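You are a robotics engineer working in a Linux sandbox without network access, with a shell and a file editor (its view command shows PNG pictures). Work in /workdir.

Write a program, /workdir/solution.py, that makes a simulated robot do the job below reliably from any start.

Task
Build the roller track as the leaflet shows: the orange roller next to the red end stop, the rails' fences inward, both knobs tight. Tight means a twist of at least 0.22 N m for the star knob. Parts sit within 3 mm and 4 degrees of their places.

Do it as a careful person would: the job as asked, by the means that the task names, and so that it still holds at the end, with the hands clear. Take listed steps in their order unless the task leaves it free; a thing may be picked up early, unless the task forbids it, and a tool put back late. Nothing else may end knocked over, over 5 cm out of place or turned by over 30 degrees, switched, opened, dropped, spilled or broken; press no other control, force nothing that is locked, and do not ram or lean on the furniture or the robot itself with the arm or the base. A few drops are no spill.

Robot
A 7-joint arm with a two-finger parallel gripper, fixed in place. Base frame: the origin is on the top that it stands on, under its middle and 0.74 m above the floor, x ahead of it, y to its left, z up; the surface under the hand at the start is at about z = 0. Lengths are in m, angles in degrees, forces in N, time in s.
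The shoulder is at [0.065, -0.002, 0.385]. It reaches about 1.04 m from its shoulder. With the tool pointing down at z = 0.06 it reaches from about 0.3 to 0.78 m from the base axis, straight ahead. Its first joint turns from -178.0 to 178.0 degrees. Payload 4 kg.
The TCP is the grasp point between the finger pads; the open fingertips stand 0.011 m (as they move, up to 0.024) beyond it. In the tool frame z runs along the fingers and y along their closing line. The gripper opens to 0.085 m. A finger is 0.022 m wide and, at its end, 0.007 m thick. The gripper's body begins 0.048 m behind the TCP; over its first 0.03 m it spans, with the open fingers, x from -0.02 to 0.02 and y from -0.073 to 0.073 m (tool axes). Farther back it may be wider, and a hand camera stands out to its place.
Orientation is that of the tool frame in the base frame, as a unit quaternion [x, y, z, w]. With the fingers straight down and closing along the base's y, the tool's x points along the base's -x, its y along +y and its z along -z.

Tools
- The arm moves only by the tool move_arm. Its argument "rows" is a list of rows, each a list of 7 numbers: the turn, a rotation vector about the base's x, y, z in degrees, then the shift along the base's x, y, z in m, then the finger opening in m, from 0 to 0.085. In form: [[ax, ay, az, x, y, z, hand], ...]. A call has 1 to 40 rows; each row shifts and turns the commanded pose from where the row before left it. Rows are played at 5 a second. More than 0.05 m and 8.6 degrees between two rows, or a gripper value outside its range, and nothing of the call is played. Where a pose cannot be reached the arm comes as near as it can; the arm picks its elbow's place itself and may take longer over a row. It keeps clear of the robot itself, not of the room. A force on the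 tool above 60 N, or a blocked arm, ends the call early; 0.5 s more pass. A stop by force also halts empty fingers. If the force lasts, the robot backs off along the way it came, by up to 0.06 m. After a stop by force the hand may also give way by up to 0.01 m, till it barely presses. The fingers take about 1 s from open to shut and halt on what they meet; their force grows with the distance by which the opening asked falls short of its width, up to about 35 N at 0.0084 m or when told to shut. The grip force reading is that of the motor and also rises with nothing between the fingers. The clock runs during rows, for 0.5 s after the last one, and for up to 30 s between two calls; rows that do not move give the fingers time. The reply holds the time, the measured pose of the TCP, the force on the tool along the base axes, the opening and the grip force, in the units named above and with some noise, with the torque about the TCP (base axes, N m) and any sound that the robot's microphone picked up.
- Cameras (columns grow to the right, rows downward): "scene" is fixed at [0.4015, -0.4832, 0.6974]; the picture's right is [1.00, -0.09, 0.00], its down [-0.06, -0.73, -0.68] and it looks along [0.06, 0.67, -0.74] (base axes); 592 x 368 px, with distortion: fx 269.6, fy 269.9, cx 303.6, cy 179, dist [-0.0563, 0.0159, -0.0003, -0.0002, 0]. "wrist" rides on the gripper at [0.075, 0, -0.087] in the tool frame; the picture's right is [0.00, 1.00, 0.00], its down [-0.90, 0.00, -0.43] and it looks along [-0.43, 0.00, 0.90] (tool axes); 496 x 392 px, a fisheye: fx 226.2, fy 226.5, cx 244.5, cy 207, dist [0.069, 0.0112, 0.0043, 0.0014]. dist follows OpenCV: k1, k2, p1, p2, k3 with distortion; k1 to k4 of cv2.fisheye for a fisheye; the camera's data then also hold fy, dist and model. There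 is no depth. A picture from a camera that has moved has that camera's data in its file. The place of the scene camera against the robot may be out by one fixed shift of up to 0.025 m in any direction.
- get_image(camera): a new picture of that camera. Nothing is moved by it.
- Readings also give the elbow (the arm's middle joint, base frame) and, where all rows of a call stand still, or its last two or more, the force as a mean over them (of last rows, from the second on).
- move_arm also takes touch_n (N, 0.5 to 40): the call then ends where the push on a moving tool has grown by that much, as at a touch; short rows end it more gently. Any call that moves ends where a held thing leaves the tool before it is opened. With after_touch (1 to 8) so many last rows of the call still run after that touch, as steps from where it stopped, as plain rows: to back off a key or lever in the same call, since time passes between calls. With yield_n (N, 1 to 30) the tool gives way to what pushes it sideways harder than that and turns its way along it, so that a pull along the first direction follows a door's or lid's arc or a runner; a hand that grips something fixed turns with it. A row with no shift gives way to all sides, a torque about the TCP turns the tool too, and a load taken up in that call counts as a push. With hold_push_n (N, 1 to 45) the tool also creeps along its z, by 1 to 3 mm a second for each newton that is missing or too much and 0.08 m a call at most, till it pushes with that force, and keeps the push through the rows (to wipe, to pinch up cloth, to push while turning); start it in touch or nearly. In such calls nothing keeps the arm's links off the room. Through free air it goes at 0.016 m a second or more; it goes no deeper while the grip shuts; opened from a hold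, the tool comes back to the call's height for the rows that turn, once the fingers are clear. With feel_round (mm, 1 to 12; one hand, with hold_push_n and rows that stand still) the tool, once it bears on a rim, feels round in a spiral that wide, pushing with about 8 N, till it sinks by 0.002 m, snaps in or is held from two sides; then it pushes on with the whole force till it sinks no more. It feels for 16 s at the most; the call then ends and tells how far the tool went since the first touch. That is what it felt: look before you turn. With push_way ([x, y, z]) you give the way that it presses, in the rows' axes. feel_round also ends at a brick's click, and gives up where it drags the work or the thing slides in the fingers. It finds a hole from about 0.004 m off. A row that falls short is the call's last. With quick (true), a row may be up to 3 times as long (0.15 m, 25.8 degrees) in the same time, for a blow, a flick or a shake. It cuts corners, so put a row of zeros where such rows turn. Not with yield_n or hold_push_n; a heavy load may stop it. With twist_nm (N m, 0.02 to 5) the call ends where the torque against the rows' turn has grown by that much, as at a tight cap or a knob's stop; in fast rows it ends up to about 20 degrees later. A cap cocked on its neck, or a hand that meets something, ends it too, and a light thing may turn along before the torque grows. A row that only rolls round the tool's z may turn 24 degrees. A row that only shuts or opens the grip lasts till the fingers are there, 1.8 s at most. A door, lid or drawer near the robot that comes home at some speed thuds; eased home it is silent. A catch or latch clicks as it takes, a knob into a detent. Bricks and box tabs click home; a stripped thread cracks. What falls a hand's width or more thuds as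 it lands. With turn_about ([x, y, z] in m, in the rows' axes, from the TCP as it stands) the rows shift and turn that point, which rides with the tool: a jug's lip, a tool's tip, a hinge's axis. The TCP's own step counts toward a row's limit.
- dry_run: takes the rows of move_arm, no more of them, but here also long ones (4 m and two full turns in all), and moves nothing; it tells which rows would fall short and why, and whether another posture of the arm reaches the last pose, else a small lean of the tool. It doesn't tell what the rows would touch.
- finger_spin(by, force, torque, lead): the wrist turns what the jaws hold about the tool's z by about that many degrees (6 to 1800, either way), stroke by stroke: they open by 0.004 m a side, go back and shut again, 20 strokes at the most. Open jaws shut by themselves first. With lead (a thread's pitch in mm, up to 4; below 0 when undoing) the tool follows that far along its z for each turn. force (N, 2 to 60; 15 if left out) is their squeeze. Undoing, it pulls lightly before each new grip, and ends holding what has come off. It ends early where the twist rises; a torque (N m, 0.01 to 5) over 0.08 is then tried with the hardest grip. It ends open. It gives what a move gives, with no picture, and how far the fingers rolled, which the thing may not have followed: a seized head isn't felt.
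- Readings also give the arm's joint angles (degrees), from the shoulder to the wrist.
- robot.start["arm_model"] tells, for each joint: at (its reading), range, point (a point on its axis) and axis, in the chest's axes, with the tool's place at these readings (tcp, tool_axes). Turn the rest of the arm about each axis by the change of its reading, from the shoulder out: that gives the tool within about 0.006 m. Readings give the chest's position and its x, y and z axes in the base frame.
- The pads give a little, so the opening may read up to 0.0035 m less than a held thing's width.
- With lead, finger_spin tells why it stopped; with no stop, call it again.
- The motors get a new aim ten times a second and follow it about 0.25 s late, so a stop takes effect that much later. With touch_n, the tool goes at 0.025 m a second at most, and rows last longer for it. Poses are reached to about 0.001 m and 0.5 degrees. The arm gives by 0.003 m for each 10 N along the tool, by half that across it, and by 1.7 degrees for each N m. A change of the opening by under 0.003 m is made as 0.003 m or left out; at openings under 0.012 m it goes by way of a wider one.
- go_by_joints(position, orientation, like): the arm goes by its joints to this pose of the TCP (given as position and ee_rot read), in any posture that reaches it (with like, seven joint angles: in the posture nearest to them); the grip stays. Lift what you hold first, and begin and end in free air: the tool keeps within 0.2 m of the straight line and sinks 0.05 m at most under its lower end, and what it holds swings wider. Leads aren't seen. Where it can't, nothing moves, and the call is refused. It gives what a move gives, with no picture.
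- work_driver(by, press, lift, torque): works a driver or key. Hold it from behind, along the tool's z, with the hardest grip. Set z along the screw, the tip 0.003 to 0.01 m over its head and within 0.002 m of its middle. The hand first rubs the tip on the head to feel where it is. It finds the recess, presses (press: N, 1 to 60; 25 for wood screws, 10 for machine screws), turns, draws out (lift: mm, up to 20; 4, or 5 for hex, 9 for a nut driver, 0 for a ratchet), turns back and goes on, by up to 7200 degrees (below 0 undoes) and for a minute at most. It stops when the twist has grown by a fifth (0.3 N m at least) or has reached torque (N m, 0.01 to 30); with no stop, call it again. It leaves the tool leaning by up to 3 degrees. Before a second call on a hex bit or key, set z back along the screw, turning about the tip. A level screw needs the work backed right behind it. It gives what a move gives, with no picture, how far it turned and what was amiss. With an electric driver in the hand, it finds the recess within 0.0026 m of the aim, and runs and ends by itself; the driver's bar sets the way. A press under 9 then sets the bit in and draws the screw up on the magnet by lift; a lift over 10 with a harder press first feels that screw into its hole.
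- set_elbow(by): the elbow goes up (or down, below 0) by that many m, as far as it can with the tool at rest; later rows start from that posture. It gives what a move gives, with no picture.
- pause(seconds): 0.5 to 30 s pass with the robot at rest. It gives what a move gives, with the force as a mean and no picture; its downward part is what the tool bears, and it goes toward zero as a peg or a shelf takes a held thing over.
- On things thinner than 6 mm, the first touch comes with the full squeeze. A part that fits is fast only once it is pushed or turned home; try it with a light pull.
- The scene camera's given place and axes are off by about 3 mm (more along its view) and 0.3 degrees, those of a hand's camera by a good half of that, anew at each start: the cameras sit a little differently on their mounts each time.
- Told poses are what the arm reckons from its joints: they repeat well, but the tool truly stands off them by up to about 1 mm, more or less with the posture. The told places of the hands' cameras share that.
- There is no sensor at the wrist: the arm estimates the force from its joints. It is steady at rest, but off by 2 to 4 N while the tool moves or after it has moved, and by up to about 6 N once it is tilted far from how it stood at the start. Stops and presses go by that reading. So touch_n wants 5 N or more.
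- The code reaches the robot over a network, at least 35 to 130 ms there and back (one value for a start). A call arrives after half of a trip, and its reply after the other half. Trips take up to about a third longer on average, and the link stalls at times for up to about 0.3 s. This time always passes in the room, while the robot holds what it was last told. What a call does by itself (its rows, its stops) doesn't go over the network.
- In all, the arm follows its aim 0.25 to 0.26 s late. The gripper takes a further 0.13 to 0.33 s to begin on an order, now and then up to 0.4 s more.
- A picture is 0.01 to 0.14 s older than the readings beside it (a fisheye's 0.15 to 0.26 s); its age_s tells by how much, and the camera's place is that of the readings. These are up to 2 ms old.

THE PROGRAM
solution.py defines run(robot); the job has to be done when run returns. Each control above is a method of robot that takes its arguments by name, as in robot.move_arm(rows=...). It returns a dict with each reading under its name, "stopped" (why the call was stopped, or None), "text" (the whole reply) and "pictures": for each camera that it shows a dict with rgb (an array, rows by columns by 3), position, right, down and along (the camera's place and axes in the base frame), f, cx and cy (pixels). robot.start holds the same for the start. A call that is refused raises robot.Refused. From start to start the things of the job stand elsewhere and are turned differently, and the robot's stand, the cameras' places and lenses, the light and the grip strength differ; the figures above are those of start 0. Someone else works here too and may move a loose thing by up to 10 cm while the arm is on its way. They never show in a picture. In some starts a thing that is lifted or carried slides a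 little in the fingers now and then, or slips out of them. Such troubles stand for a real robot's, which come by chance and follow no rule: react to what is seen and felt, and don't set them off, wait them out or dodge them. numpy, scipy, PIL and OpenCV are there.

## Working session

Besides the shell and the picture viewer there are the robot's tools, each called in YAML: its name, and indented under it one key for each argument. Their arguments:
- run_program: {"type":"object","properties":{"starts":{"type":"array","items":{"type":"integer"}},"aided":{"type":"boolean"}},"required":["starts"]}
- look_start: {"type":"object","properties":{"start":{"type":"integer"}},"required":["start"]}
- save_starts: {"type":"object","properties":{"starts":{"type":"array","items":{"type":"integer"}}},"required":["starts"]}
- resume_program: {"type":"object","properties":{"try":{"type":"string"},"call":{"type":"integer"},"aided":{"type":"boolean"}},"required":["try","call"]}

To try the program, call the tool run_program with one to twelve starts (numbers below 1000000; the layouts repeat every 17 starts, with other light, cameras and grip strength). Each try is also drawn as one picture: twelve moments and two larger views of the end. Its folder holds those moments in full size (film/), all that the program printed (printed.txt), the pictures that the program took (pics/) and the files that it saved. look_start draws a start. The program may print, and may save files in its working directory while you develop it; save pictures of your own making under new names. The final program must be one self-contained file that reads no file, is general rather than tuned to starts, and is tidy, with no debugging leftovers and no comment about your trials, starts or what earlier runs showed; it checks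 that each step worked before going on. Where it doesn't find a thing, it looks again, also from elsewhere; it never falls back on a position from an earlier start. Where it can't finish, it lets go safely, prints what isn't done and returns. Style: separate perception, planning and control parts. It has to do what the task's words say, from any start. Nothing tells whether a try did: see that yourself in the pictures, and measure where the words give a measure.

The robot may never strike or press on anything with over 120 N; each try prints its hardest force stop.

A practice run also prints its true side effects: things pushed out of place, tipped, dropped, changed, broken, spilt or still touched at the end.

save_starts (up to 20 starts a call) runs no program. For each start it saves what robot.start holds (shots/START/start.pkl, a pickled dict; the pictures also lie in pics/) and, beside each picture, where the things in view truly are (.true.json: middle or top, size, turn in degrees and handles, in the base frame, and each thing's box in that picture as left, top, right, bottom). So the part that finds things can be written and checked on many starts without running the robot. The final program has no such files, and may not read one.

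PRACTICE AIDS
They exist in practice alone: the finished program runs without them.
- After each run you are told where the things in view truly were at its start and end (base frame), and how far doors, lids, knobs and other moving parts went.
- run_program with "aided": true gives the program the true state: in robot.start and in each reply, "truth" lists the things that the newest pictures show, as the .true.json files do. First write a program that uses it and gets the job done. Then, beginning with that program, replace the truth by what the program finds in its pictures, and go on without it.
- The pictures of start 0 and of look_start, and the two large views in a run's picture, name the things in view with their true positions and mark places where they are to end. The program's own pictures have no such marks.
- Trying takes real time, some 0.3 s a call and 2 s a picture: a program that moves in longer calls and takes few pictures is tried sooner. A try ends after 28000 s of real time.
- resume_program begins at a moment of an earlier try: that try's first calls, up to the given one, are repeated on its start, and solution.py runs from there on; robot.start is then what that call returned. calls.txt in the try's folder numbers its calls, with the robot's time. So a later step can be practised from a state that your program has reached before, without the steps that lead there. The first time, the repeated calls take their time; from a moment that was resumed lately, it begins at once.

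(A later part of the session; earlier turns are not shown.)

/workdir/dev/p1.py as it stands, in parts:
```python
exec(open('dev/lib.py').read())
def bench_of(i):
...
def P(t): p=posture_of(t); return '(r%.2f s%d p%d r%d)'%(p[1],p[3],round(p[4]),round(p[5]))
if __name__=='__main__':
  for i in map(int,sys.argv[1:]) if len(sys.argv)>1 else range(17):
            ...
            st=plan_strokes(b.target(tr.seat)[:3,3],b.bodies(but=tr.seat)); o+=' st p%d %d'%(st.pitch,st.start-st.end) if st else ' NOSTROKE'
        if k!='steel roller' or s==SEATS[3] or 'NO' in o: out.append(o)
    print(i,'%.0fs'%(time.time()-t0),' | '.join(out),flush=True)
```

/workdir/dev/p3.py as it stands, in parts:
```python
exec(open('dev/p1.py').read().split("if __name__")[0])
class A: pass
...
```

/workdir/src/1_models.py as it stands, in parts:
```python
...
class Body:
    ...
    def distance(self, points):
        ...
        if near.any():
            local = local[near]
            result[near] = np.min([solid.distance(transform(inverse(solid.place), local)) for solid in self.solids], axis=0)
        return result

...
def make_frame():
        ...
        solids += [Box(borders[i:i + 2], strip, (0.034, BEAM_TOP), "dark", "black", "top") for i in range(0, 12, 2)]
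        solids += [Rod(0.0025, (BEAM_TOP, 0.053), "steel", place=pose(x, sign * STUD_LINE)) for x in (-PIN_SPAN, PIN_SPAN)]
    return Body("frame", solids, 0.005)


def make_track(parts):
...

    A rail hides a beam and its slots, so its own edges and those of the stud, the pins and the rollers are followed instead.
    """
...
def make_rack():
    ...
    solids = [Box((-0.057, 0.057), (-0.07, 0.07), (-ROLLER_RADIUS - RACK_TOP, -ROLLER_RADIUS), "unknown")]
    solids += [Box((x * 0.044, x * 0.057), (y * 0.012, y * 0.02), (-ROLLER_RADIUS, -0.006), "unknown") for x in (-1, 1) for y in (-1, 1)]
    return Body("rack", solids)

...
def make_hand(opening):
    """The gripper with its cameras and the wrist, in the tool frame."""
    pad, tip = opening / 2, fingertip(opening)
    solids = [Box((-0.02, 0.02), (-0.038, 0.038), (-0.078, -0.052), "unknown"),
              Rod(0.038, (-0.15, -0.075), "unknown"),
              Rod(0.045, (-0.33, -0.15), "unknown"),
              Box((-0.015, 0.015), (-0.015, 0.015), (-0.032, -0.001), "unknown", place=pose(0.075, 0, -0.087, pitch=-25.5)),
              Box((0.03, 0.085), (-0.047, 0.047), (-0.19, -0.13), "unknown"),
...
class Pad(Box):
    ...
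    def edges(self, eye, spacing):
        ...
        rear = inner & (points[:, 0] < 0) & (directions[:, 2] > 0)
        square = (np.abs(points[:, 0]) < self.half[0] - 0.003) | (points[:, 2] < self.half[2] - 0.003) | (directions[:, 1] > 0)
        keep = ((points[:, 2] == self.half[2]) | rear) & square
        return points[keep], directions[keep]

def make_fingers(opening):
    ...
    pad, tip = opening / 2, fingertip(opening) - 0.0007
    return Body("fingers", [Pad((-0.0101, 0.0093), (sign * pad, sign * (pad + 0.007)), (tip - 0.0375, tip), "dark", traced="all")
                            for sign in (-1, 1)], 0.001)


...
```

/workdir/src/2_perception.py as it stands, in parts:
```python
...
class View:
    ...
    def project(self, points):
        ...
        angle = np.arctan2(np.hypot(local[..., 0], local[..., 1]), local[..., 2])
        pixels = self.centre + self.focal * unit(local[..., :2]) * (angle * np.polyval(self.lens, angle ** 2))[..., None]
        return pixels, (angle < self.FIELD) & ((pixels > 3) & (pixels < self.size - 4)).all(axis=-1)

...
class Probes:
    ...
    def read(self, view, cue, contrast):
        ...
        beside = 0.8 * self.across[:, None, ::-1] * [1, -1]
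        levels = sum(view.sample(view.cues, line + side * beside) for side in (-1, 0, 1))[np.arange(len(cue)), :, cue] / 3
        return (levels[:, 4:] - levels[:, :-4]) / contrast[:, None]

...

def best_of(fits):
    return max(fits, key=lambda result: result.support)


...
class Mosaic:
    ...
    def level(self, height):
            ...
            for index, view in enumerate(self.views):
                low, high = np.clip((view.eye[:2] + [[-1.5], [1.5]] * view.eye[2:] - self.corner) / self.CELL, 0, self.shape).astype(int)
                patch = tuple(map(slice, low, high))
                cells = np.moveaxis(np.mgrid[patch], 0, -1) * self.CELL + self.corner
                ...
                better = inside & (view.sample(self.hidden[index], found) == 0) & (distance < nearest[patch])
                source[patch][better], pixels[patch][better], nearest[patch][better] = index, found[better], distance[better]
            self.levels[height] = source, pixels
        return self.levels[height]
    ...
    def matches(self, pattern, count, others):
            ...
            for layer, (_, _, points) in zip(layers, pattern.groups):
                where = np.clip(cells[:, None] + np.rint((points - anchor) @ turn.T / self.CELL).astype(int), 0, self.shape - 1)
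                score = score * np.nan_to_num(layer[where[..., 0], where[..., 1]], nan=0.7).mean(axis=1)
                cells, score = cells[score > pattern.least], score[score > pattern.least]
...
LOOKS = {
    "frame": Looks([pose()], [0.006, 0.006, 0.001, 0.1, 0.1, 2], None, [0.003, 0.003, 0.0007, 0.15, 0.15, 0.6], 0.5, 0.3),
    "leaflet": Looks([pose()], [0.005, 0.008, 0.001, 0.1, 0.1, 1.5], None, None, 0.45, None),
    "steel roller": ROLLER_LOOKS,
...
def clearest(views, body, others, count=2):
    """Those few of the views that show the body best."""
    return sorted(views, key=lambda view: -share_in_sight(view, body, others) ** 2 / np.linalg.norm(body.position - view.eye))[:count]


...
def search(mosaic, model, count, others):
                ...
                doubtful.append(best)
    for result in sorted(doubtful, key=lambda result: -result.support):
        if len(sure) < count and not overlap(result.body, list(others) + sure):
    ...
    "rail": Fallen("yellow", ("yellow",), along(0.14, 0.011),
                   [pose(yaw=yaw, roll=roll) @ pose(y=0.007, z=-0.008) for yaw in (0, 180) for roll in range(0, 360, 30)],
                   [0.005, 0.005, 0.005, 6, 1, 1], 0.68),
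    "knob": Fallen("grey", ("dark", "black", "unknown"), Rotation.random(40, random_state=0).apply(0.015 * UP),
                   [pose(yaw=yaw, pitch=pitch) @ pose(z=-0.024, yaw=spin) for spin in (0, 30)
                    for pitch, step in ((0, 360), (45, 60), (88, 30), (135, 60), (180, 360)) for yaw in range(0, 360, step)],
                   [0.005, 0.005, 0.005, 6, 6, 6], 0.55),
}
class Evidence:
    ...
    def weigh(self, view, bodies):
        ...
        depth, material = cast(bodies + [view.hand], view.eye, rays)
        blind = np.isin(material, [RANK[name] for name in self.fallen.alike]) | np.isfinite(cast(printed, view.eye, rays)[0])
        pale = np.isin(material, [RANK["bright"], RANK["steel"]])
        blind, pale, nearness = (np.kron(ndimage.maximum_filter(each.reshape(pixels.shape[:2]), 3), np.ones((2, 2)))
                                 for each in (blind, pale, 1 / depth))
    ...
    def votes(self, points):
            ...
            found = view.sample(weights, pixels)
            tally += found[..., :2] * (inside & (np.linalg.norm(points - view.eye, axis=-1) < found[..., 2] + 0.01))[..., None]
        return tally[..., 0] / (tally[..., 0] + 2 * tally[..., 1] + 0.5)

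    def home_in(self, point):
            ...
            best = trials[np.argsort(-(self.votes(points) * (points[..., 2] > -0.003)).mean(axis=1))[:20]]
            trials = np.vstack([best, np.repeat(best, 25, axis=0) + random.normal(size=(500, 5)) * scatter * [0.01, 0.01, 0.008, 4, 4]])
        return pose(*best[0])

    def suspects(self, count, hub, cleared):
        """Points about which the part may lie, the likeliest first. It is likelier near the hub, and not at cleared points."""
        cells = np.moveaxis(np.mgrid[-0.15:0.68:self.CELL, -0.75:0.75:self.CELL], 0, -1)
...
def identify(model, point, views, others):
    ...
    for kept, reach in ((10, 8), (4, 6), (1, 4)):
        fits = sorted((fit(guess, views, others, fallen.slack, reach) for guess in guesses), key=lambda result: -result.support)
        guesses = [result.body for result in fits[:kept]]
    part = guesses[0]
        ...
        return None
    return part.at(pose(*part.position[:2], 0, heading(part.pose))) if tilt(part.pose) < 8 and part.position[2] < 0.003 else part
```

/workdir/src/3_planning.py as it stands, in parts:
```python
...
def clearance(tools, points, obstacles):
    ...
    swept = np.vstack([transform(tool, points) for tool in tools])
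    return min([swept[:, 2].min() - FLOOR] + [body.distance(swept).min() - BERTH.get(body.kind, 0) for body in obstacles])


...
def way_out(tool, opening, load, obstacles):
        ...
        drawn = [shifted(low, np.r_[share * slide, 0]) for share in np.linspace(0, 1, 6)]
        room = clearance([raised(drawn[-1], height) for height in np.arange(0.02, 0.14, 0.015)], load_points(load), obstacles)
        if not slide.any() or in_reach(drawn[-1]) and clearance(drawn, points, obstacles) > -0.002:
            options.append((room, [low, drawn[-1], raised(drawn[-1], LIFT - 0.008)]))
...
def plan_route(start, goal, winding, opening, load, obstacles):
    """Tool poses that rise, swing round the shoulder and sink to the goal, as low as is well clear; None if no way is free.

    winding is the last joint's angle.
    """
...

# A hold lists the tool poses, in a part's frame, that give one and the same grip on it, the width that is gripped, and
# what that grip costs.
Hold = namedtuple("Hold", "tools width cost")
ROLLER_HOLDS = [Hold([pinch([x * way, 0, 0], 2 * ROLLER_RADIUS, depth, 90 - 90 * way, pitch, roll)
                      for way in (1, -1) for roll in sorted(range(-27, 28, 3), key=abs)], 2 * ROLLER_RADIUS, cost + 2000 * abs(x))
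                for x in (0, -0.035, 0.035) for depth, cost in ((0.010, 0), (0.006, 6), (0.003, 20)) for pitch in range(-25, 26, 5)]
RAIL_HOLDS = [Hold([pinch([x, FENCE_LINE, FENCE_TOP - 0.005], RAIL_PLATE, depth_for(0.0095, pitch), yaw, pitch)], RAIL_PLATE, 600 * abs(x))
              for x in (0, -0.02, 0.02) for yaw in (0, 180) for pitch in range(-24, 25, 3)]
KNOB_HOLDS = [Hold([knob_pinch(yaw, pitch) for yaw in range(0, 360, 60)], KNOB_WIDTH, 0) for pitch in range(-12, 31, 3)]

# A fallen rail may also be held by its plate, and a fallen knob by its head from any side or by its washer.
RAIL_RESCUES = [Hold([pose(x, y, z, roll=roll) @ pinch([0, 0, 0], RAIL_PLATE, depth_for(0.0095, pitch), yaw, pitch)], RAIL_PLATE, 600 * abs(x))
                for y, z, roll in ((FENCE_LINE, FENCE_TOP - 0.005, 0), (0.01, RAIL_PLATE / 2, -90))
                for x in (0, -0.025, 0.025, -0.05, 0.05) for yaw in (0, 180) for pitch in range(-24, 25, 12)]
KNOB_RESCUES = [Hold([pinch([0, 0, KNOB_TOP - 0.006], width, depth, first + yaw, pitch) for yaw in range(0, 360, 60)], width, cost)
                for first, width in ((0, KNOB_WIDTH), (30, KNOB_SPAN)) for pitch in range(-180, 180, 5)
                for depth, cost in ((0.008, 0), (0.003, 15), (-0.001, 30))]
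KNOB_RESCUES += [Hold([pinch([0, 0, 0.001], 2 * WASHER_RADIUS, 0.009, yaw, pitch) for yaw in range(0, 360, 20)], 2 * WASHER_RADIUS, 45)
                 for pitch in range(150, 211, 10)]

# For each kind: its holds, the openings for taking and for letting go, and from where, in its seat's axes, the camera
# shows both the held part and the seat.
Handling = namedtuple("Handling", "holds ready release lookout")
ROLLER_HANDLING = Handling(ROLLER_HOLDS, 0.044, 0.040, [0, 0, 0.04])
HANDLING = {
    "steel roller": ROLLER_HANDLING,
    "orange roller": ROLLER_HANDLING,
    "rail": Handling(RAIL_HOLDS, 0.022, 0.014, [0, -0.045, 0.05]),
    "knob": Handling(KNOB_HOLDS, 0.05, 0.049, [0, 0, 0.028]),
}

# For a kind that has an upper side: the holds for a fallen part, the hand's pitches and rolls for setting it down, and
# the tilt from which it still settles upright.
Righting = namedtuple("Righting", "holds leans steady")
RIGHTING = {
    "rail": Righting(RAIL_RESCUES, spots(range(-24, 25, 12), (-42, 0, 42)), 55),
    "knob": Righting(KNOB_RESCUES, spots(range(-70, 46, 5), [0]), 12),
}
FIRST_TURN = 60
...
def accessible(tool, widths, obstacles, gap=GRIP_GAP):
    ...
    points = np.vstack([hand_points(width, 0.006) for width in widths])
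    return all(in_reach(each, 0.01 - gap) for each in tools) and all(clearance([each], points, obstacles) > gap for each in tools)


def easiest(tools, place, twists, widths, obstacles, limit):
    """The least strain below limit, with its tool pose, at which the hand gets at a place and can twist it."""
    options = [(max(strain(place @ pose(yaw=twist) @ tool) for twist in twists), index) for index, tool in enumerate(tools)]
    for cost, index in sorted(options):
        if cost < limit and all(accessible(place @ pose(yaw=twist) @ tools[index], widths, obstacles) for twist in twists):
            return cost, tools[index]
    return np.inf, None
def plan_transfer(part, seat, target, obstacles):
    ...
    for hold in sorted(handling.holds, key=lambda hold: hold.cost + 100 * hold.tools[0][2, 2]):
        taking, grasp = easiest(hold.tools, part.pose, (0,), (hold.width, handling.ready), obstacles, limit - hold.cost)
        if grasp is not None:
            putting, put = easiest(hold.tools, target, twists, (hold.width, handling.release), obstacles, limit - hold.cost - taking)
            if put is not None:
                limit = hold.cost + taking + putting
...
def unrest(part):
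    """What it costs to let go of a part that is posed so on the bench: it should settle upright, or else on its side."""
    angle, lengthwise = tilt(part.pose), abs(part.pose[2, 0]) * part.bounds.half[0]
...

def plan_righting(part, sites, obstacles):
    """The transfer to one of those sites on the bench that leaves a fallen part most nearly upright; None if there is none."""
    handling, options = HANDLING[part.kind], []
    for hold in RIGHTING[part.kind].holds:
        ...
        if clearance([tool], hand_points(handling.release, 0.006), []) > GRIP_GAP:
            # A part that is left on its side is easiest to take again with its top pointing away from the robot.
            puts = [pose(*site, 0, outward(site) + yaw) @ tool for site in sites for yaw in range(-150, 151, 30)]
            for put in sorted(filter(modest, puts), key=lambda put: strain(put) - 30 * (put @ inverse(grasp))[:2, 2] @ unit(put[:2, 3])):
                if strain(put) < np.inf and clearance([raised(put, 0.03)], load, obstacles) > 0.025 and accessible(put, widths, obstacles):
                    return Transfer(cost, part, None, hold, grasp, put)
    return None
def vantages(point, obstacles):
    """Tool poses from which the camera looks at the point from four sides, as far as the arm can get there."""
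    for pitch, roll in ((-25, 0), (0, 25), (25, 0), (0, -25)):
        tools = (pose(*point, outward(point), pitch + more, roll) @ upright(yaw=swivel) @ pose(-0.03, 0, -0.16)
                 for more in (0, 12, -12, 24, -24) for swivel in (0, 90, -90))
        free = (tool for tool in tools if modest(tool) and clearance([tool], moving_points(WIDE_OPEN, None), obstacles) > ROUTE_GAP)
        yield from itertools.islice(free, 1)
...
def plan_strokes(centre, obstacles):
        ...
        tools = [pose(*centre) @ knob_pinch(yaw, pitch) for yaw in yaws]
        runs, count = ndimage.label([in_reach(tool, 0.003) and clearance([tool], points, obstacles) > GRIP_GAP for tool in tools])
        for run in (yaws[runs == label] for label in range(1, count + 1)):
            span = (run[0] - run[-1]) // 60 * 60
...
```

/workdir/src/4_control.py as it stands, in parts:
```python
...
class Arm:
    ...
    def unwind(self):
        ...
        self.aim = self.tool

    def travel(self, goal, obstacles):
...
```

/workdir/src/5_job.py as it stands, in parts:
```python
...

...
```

```bash
cd /workdir; cp -r src old/src_025; cat > /tmp/e.py <<'EOF'
exec(open('/workdir/dev/ed.py').read())
# ---- models
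sub(1,'''            local = local[near]
            result[near] = np.min([solid.distance(transform(inverse(solid.place), local)) for solid in self.solids], axis=0)
''','''            distances = [solid.distance(transform(inverse(solid.place), local[near])) for solid in self.solids]
            result[near] = np.min(distances, axis=0)
''')
sub(1,'''        solids += [Rod(0.0025, (BEAM_TOP, 0.053), "steel", place=pose(x, sign * STUD_LINE)) for x in (-PIN_SPAN, PIN_SPAN)]
''','''        solids += [Rod(0.0025, (BEAM_TOP, 0.053), "steel", place=pose(x, sign * STUD_LINE))
                   for x in (-PIN_SPAN, PIN_SPAN)]
''')
sub(1,'A rail hides a beam and its slots, so its own edges and those of the stud, the pins and the rollers are followed instead.',
      'A rail hides a beam and its slots, so the edges of rail, stud, pins and rollers are followed instead.')
sub(1,'''(-ROLLER_RADIUS, -0.006), "unknown") for x in (-1, 1) for y in (-1, 1)]''','''(-ROLLER_RADIUS, -0.006), "unknown")
               for x in (-1, 1) for y in (-1, 1)]''')
sub(1,'''    pad, tip = opening / 2, fingertip(opening)
    solids = [Box((-0.02''','''    pad, tip, camera = opening / 2, fingertip(opening), pose(0.075, 0, -0.087, pitch=-25.5)
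    solids = [Box((-0.02''')
sub(1,'place=pose(0.075, 0, -0.087, pitch=-25.5)),','place=camera),')
sub(1,'''        square = (np.abs(points[:, 0]) < self.half[0] - 0.003) | (points[:, 2] < self.half[2] - 0.003) | (directions[:, 1] > 0)
        keep = ((points[:, 2] == self.half[2]) | rear) & square
''','''        off_corner = (np.abs(points[:, 0]) < self.half[0] - 0.003) | (points[:, 2] < self.half[2] - 0.003)
        keep = ((points[:, 2] == self.half[2]) | rear) & (off_corner | (directions[:, 1] > 0))
''')
sub(1,'''    return Body("fingers", [Pad((-0.0101, 0.0093), (sign * pad, sign * (pad + 0.007)), (tip - 0.0375, tip), "dark", traced="all")
                            for sign in (-1, 1)], 0.001)
''','''    pads = [Pad((-0.0101, 0.0093), (sign * pad, sign * (pad + 0.007)), (tip - 0.0375, tip), "dark", traced="all")
            for sign in (-1, 1)]
    return Body("fingers", pads, 0.001)
''')
# ---- perception
sub(2,'''        pixels = self.centre + self.focal * unit(local[..., :2]) * (angle * np.polyval(self.lens, angle ** 2))[..., None]
''','''        bent = angle * np.polyval(self.lens, angle ** 2)
        pixels = self.centre + self.focal * unit(local[..., :2]) * bent[..., None]
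''')
sub(2,'''        levels = sum(view.sample(view.cues, line + side * beside) for side in (-1, 0, 1))[np.arange(len(cue)), :, cue] / 3
''','''        cues = sum(view.sample(view.cues, line + side * beside) for side in (-1, 0, 1)) / 3
        levels = cues[np.arange(len(cue)), :, cue]
''')
sub(2,'''                low, high = np.clip((view.eye[:2] + [[-1.5], [1.5]] * view.eye[2:] - self.corner) / self.CELL, 0, self.shape).astype(int)
''','''                extent = view.eye[:2] + [[-1.5], [1.5]] * view.eye[2:]
                low, high = np.clip((extent - self.corner) / self.CELL, 0, self.shape).astype(int)
''')
sub(2,'''                source[patch][better], pixels[patch][better], nearest[patch][better] = index, found[better], distance[better]
''','''                source[patch][better], pixels[patch][better] = index, found[better]
                nearest[patch][better] = distance[better]
''')
sub(2,'''                where = np.clip(cells[:, None] + np.rint((points - anchor) @ turn.T / self.CELL).astype(int), 0, self.shape - 1)
''','''                steps = np.rint((points - anchor) @ turn.T / self.CELL).astype(int)
                where = np.clip(cells[:, None] + steps, 0, self.shape - 1)
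''')
sub(2,'''    "frame": Looks([pose()], [0.006, 0.006, 0.001, 0.1, 0.1, 2], None, [0.003''','''    "frame": Looks([pose()], [0.006, 0.006, 0.001, 0.1, 0.1, 2],
                   None, [0.003''')
sub(2,'''    return sorted(views, key=lambda view: -share_in_sight(view, body, others) ** 2 / np.linalg.norm(body.position - view.eye))[:count]
''','''    def merit(view):
        return share_in_sight(view, body, others) ** 2 / np.linalg.norm(body.position - view.eye)

    return sorted(views, key=merit, reverse=True)[:count]
''')
sub(2,'''pose(y=0.007, z=-0.008) for yaw in (0, 180) for roll in range(0, 360, 30)],''','''pose(y=0.007, z=-0.008)
                    for yaw in (0, 180) for roll in range(0, 360, 30)],''')
sub(2,''' (135, 60), (180, 360)) for yaw in range(0, 360, step)],''',''' (135, 60), (180, 360))
                    for yaw in range(0, 360, step)],''')
sub(2,'''        blind = np.isin(material, [RANK[name] for name in self.fallen.alike]) | np.isfinite(cast(printed, view.eye, rays)[0])
''','''        blind = np.isin(material, [RANK[name] for name in self.fallen.alike])
        blind |= np.isfinite(cast(printed, view.eye, rays)[0])
''')
sub(2,'''            tally += found[..., :2] * (inside & (np.linalg.norm(points - view.eye, axis=-1) < found[..., 2] + 0.01))[..., None]
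''','''            exposed = np.linalg.norm(points - view.eye, axis=-1) < found[..., 2] + 0.01
            tally += found[..., :2] * (inside & exposed)[..., None]
''')
sub(2,'''            trials = np.vstack([best, np.repeat(best, 25, axis=0) + random.normal(size=(500, 5)) * scatter * [0.01, 0.01, 0.008, 4, 4]])
''','''            changes = random.normal(size=(500, 5)) * scatter * [0.01, 0.01, 0.008, 4, 4]
            trials = np.vstack([best, np.repeat(best, 25, axis=0) + changes])
''')
sub(2,'"""Points about which the part may lie, the likeliest first. It is likelier near the hub, and not at cleared points."""',
      '"""Points about which the part may lie, the likeliest first: near the hub, and away from cleared points."""')
sub(2,'''        fits = sorted((fit(guess, views, others, fallen.slack, reach) for guess in guesses), key=lambda result: -result.support)
''','''        fits = ranked(fit(guess, views, others, fallen.slack, reach) for guess in guesses)
''')
sub(2,'for result in sorted(doubtful, key=lambda result: -result.support):','for result in ranked(doubtful):')
sub(2,'''def best_of(fits):
    return max(fits, key=lambda result: result.support)
''','''def ranked(fits):
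    return sorted(fits, key=lambda result: -result.support)


def best_of(fits):
    return ranked(fits)[0]
''')
sub(2,'''    return part.at(pose(*part.position[:2], 0, heading(part.pose))) if tilt(part.pose) < 8 and part.position[2] < 0.003 else part
''','''    flat_on_bench = tilt(part.pose) < 8 and part.position[2] < 0.003
    return part.at(pose(*part.position[:2], 0, heading(part.pose))) if flat_on_bench else part
''')
# ---- planning
sub(3,'''    return min([swept[:, 2].min() - FLOOR] + [body.distance(swept).min() - BERTH.get(body.kind, 0) for body in obstacles])
''','''    rooms = [body.distance(swept).min() - BERTH.get(body.kind, 0) for body in obstacles]
    return min([swept[:, 2].min() - FLOOR] + rooms)
''')
sub(3,'''        room = clearance([raised(drawn[-1], height) for height in np.arange(0.02, 0.14, 0.015)], load_points(load), obstacles)
''','''        rising = [raised(drawn[-1], height) for height in np.arange(0.02, 0.14, 0.015)]
        room = clearance(rising, load_points(load), obstacles)
''')
sub(3,'''    """Tool poses that rise, swing round the shoulder and sink to the goal, as low as is well clear; None if no way is free.

    winding is the last joint's angle.''','''    """Tool poses that rise, swing round the shoulder and sink to the goal, as low as is well clear.

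    winding is the last joint's angle. The result is None if no way is free.''')
between(3,'# A hold lists the tool poses','# For each kind: its holds','''# A hold lists the tool poses, in a part's frame, that give one and the same grip on it, the width that is gripped, and
# what that grip costs.
Hold = namedtuple("Hold", "tools width cost")


def roller_hold(x, depth, pitch, cost):
    tools = [pinch([x * way, 0, 0], 2 * ROLLER_RADIUS, depth, 90 - 90 * way, pitch, roll)
             for way in (1, -1) for roll in sorted(range(-27, 28, 3), key=abs)]
    return Hold(tools, 2 * ROLLER_RADIUS, cost + 2000 * abs(x))


def rail_hold(edge, x, yaw, pitch):
    """A hold at x along the edge of the fence or of the plate."""
    return Hold([edge @ pinch([x, 0, 0], RAIL_PLATE, depth_for(0.0095, pitch), yaw, pitch)], RAIL_PLATE, 600 * abs(x))


def round_hold(height, width, depth, yaws, pitch, cost):
    """A hold across a knob at that height, from any of the yaws."""
    return Hold([pinch([0, 0, height], width, depth, yaw, pitch) for yaw in yaws], width, cost)


FENCE_EDGE, PLATE_EDGE = pose(0, FENCE_LINE, FENCE_TOP - 0.005), pose(0, 0.01, RAIL_PLATE / 2, roll=-90)
ROLLER_HOLDS = [roller_hold(x, depth, pitch, cost) for x in (0, -0.035, 0.035)
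                for depth, cost in ((0.010, 0), (0.006, 6), (0.003, 20)) for pitch in range(-25, 26, 5)]
RAIL_HOLDS = [rail_hold(FENCE_EDGE, x, yaw, pitch)
              for x in (0, -0.02, 0.02) for yaw in (0, 180) for pitch in range(-24, 25, 3)]
KNOB_HOLDS = [Hold([knob_pinch(yaw, pitch) for yaw in range(0, 360, 60)], KNOB_WIDTH, 0) for pitch in range(-12, 31, 3)]

# A fallen rail may also be held by its plate, and a fallen knob by its head from any side or by its washer.
RAIL_RESCUES = [rail_hold(edge, x, yaw, pitch) for edge in (FENCE_EDGE, PLATE_EDGE)
                for x in (0, -0.025, 0.025, -0.05, 0.05) for yaw in (0, 180) for pitch in range(-24, 25, 12)]
KNOB_RESCUES = [round_hold(KNOB_TOP - 0.006, width, depth, range(first, 360, 60), pitch, cost)
                for first, width in ((0, KNOB_WIDTH), (30, KNOB_SPAN)) for pitch in range(-180, 180, 5)
                for depth, cost in ((0.008, 0), (0.003, 15), (-0.001, 30))]
KNOB_RESCUES += [round_hold(0.001, 2 * WASHER_RADIUS, 0.009, range(0, 360, 20), pitch, 45)
                 for pitch in range(150, 211, 10)]

''')
sub(3,'''    return all(in_reach(each, 0.01 - gap) for each in tools) and all(clearance([each], points, obstacles) > gap for each in tools)
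''','''    return (all(in_reach(each, 0.01 - gap) for each in tools)
            and all(clearance([each], points, obstacles) > gap for each in tools))
''')
sub(3,'''    options = [(max(strain(place @ pose(yaw=twist) @ tool) for twist in twists), index) for index, tool in enumerate(tools)]
    for cost, index in sorted(options):
        if cost < limit and all(accessible(place @ pose(yaw=twist) @ tools[index], widths, obstacles) for twist in twists):
''','''    places = [place @ pose(yaw=twist) for twist in twists]
    options = [(max(strain(each @ tool) for each in places), index) for index, tool in enumerate(tools)]
    for cost, index in sorted(options):
        if cost < limit and all(accessible(each @ tools[index], widths, obstacles) for each in places):
''')
sub(3,'''        taking, grasp = easiest(hold.tools, part.pose, (0,), (hold.width, handling.ready), obstacles, limit - hold.cost)
        if grasp is not None:
            putting, put = easiest(hold.tools, target, twists, (hold.width, handling.release), obstacles, limit - hold.cost - taking)
''','''        spare = limit - hold.cost
        taking, grasp = easiest(hold.tools, part.pose, (0,), (hold.width, handling.ready), obstacles, spare)
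        if grasp is not None:
            widths = (hold.width, handling.release)
            putting, put = easiest(hold.tools, target, twists, widths, obstacles, spare - taking)
''')
sub(3,'"""What it costs to let go of a part that is posed so on the bench: it should settle upright, or else on its side."""',
      '"""What it costs to let go of a part posed so on the bench: it should settle upright, or else on its side."""')
sub(3,'''def plan_righting(part, sites, obstacles):
    """The transfer to one of those sites on the bench that leaves a fallen part most nearly upright; None if there is none."""
''','''def placings(tool, grasp, sites):
    """The tool pose, brought over each of the sites and turned every way, the best first.

    A part that is left on its side is easiest to take again with its top pointing away from the robot.
    """
    def cost(put):
        return strain(put) - 30 * (put @ inverse(grasp))[:2, 2] @ unit(put[:2, 3])

    puts = [pose(*site, 0, outward(site) + yaw) @ tool for site in sites for yaw in range(-150, 151, 30)]
    return sorted((put for put in puts if modest(put) and strain(put) < np.inf), key=cost)


def plan_righting(part, sites, obstacles):
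    """The transfer to one of those sites on the bench that leaves a part most nearly upright; None if there is none."""
''')
between(3,'            # A part that is left on its side is easiest to take again with its top pointing away from the robot.\n            puts','                    return Transfer(cost, part, None','''            for put in placings(tool, grasp, sites):
                if clearance([raised(put, 0.03)], load, obstacles) > 0.025 and accessible(put, widths, obstacles):
''')
sub(3,'''    for pitch, roll in ((-25, 0), (0, 25), (25, 0), (0, -25)):
''','''    points = moving_points(WIDE_OPEN, None)
    for pitch, roll in ((-25, 0), (0, 25), (25, 0), (0, -25)):
''')
sub(3,'clearance([tool], moving_points(WIDE_OPEN, None), obstacles)','clearance([tool], points, obstacles)')
sub(3,'''        runs, count = ndimage.label([in_reach(tool, 0.003) and clearance([tool], points, obstacles) > GRIP_GAP for tool in tools])
''','''        free = [in_reach(tool, 0.003) and clearance([tool], points, obstacles) > GRIP_GAP for tool in tools]
        runs, count = ndimage.label(free)
''')
# ---- control
sub(4,'''        self.state = self.call("go_by_joints", position=plain[:3, 3].tolist(), like=[float(azimuth), 15, 0, 100, 0, 65, 0],
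                               orientation=Rotation.from_matrix(plain[:3, :3]).as_quat().tolist())
''','''        self.state = self.call("go_by_joints", position=plain[:3, 3].tolist(),
                               orientation=Rotation.from_matrix(plain[:3, :3]).as_quat().tolist(),
                               like=[float(azimuth), 15, 0, 100, 0, 65, 0])
''')
sub(4,'''        route = plan_route(self.tool, goal, self.state["joint angles"][6], max(self.opening, self.asked), self.load, obstacles)
''','''        winding = self.state["joint angles"][6]
        route = plan_route(self.tool, goal, winding, max(self.opening, self.asked), self.load, obstacles)
''')
sub(4,'"""Lowers the rail over its stud, felt for within doubt mm, and onto its pins, and tells whether it lies on the beam."""',
      '"""Lowers the rail over its stud, felt for within doubt mm, onto its pins, and tells whether it lies flat."""')
sub(4,'''                prised = self.arm.opening > KNOB_WIDTH + 0.0009
                if prised and np.mean(self.twists[-2:]) > self.PRISING_TWIST or np.mean(self.twists[-3:]) > self.TIGHT_TWIST:
''','''                prised = self.arm.opening > KNOB_WIDTH + 0.0009 and np.mean(self.twists[-2:]) > self.PRISING_TWIST
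                if prised or np.mean(self.twists[-3:]) > self.TIGHT_TWIST:
''')
# ---- job
sub(5,'''SEATS = ([Seat("steel roller", f"steel roller {number + 1}", x, 0, AXLE_HEIGHT, 90) for number, x in enumerate(SLOTS[:-1])]''',
      '''SEATS = ([Seat("steel roller", f"steel roller {i + 1}", x, 0, AXLE_HEIGHT, 90) for i, x in enumerate(SLOTS[:-1])]''')
sub(5,'''"""Where the seat's part is to be. A knob is set on so that its first turn passes the arm's outward direction."""''',
      '''"""Where the seat's part is to be. A knob is set on so that its first turn passes the outward direction."""''')
sub(5,'''        parts = [part for part in self.parts(kind) if tilt(part.pose) > 3 or part.middle[2] - part.bounds.half[2] > 0.004]
''','''        parts = [part for part in self.parts(kind)
                 if tilt(part.pose) > 3 or part.middle[2] - part.bounds.half[2] > 0.004]
''')
sub(5,'''        return [part for part in self.parts(kind) if any(np.linalg.norm(part.middle - point) < 0.02 for point in self.doubted)]
''','''        return [part for part in self.parts(kind)
                if any(np.linalg.norm(part.middle - point) < 0.02 for point in self.doubted)]
''')
sub(5,'"""Examines what may be a fallen part of that kind till none is missing, and returns the points that held none."""',
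      '"""Examines what may be a fallen part of that kind till none is missing; returns the points that held none."""')
sub(5,'''        suspects = Evidence(views, kind, bench.bodies()).suspects(4, bench.frame.position, cleared) if bench.lacks(kind) else ()
        for point in suspects:
            if not self.examine(kind, point):
                empty.append(point)
            elif not bench.lacks(kind):
                break
''','''        if bench.lacks(kind):
            for point in Evidence(views, kind, bench.bodies()).suspects(4, bench.frame.position, cleared):
                if not self.examine(kind, point):
                    empty.append(point)
                elif not bench.lacks(kind):
                    break
''')
sub(5,'"""Goes over the part that is to be moved next, and returns a transfer that suits it as it is seen from there."""',
      '"""Goes over the part that is to be moved next, and returns a transfer that suits it as seen from there."""')
EOF
python3 /tmp/e.py; awk 'length>120{print FILENAME":"FNR": "$0}' src/[1-5]*.py | cut -c5-
cat > dev/eq.py <<'EOF'
import sys, re
d=sys.argv[1]
exec(open('dev/p1.py').read().split("if __name__")[0].replace("exec(open('dev/lib.py').read())","exec(open('dev/lib.py').read().replace('/workdir/src/','/workdir/%s/'))"%d))
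out={}
for n in ('ROLLER_HOLDS','RAIL_HOLDS','KNOB_HOLDS','RAIL_RESCUES','KNOB_RESCUES'):
    H=globals()[n]; out[n]=np.r_[np.concatenate([np.ravel(h.tools) for h in H]),[h.width for h in H],[h.cost for h in H]]
out['hand']=make_hand(.05).shell(.01); out['fing']=make_fingers(.085).edges(np.array([.075,0,-.087]))[0]; out['rack']=RACK.shell(.01); out['frame']=FRAME.distance(np.random.default_rng(0).normal(size=(500,3))*.1)
t=Trace('025_start4'); kind,vs,others,_,_=t.d['surveys'][0]; V=[t.view(i) for i in vs]; b=Bench(); m=Mosaic(V); b.find_frame(m); b.take_stock(m)
out['stock']=np.array([x.pose for x in b.bodies()])
model,point,views,others,res=hunt_case(t,1); p=identify(model,point,views,others); out['id']=p.pose
r=plan_righting(p,[np.array([.33,.087]),np.array([.35,-.04])],others); out['right']=np.r_[r.put,r.grasp]
for i in (4,11):
    b=bench_of(i)
    for k in ('steel roller','rail','knob'):
        tr=plan_next(b.parts(k),{q:b.target(q) for q in b.free_seats(k)},b.bodies()); out[k+str(i)]=np.r_[tr.put,tr.grasp]
    out['st%d'%i]=np.array(plan_strokes(b.target(SEATS[7])[:3,3],b.bodies()))
    out['v%d'%i]=np.array(list(vantages(b.target(SEATS[7])[:3,3],b.bodies())))
pickle.dump(out,open('/tmp/eq_%s.pkl'%d.replace('/','_'),'wb'))
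EOF
python3 dev/eq.py src & python3 dev/eq.py old/src_025; wait; python3 -c "
import pickle,numpy as np
a,b=[pickle.load(open('/tmp/eq_%s.pkl'%d,'rb')) for d in ('src','old_src_025')]
print({k:(float('%.1g'%np.abs(a[k]-b[k]).max()) if a[k].shape==b[k].shape else 'SHAPE') for k in a})"
```

```text
{'ROLLER_HOLDS': 0.0, 'RAIL_HOLDS': 0.0, 'KNOB_HOLDS': 0.0, 'RAIL_RESCUES': 0.0, 'KNOB_RESCUES': 0.0, 'hand': 0.0, 'fing': 0.0, 'rack': 0.0, 'frame': 0.0, 'stock': 0.0, 'id': 0.0, 'right': 0.0, 'steel roller4': 0.0, 'rail4': 0.0, 'knob4': 0.0, 'st4': 0.0, 'v4': 0.0, 'steel roller11': 0.0, 'rail11': 0.0, 'knob11': 0.0, 'st11': 0.0, 'v11': 0.0}
```

```bash
cd /workdir; sh dev/build.sh
```

```text
2030 solution.py
```

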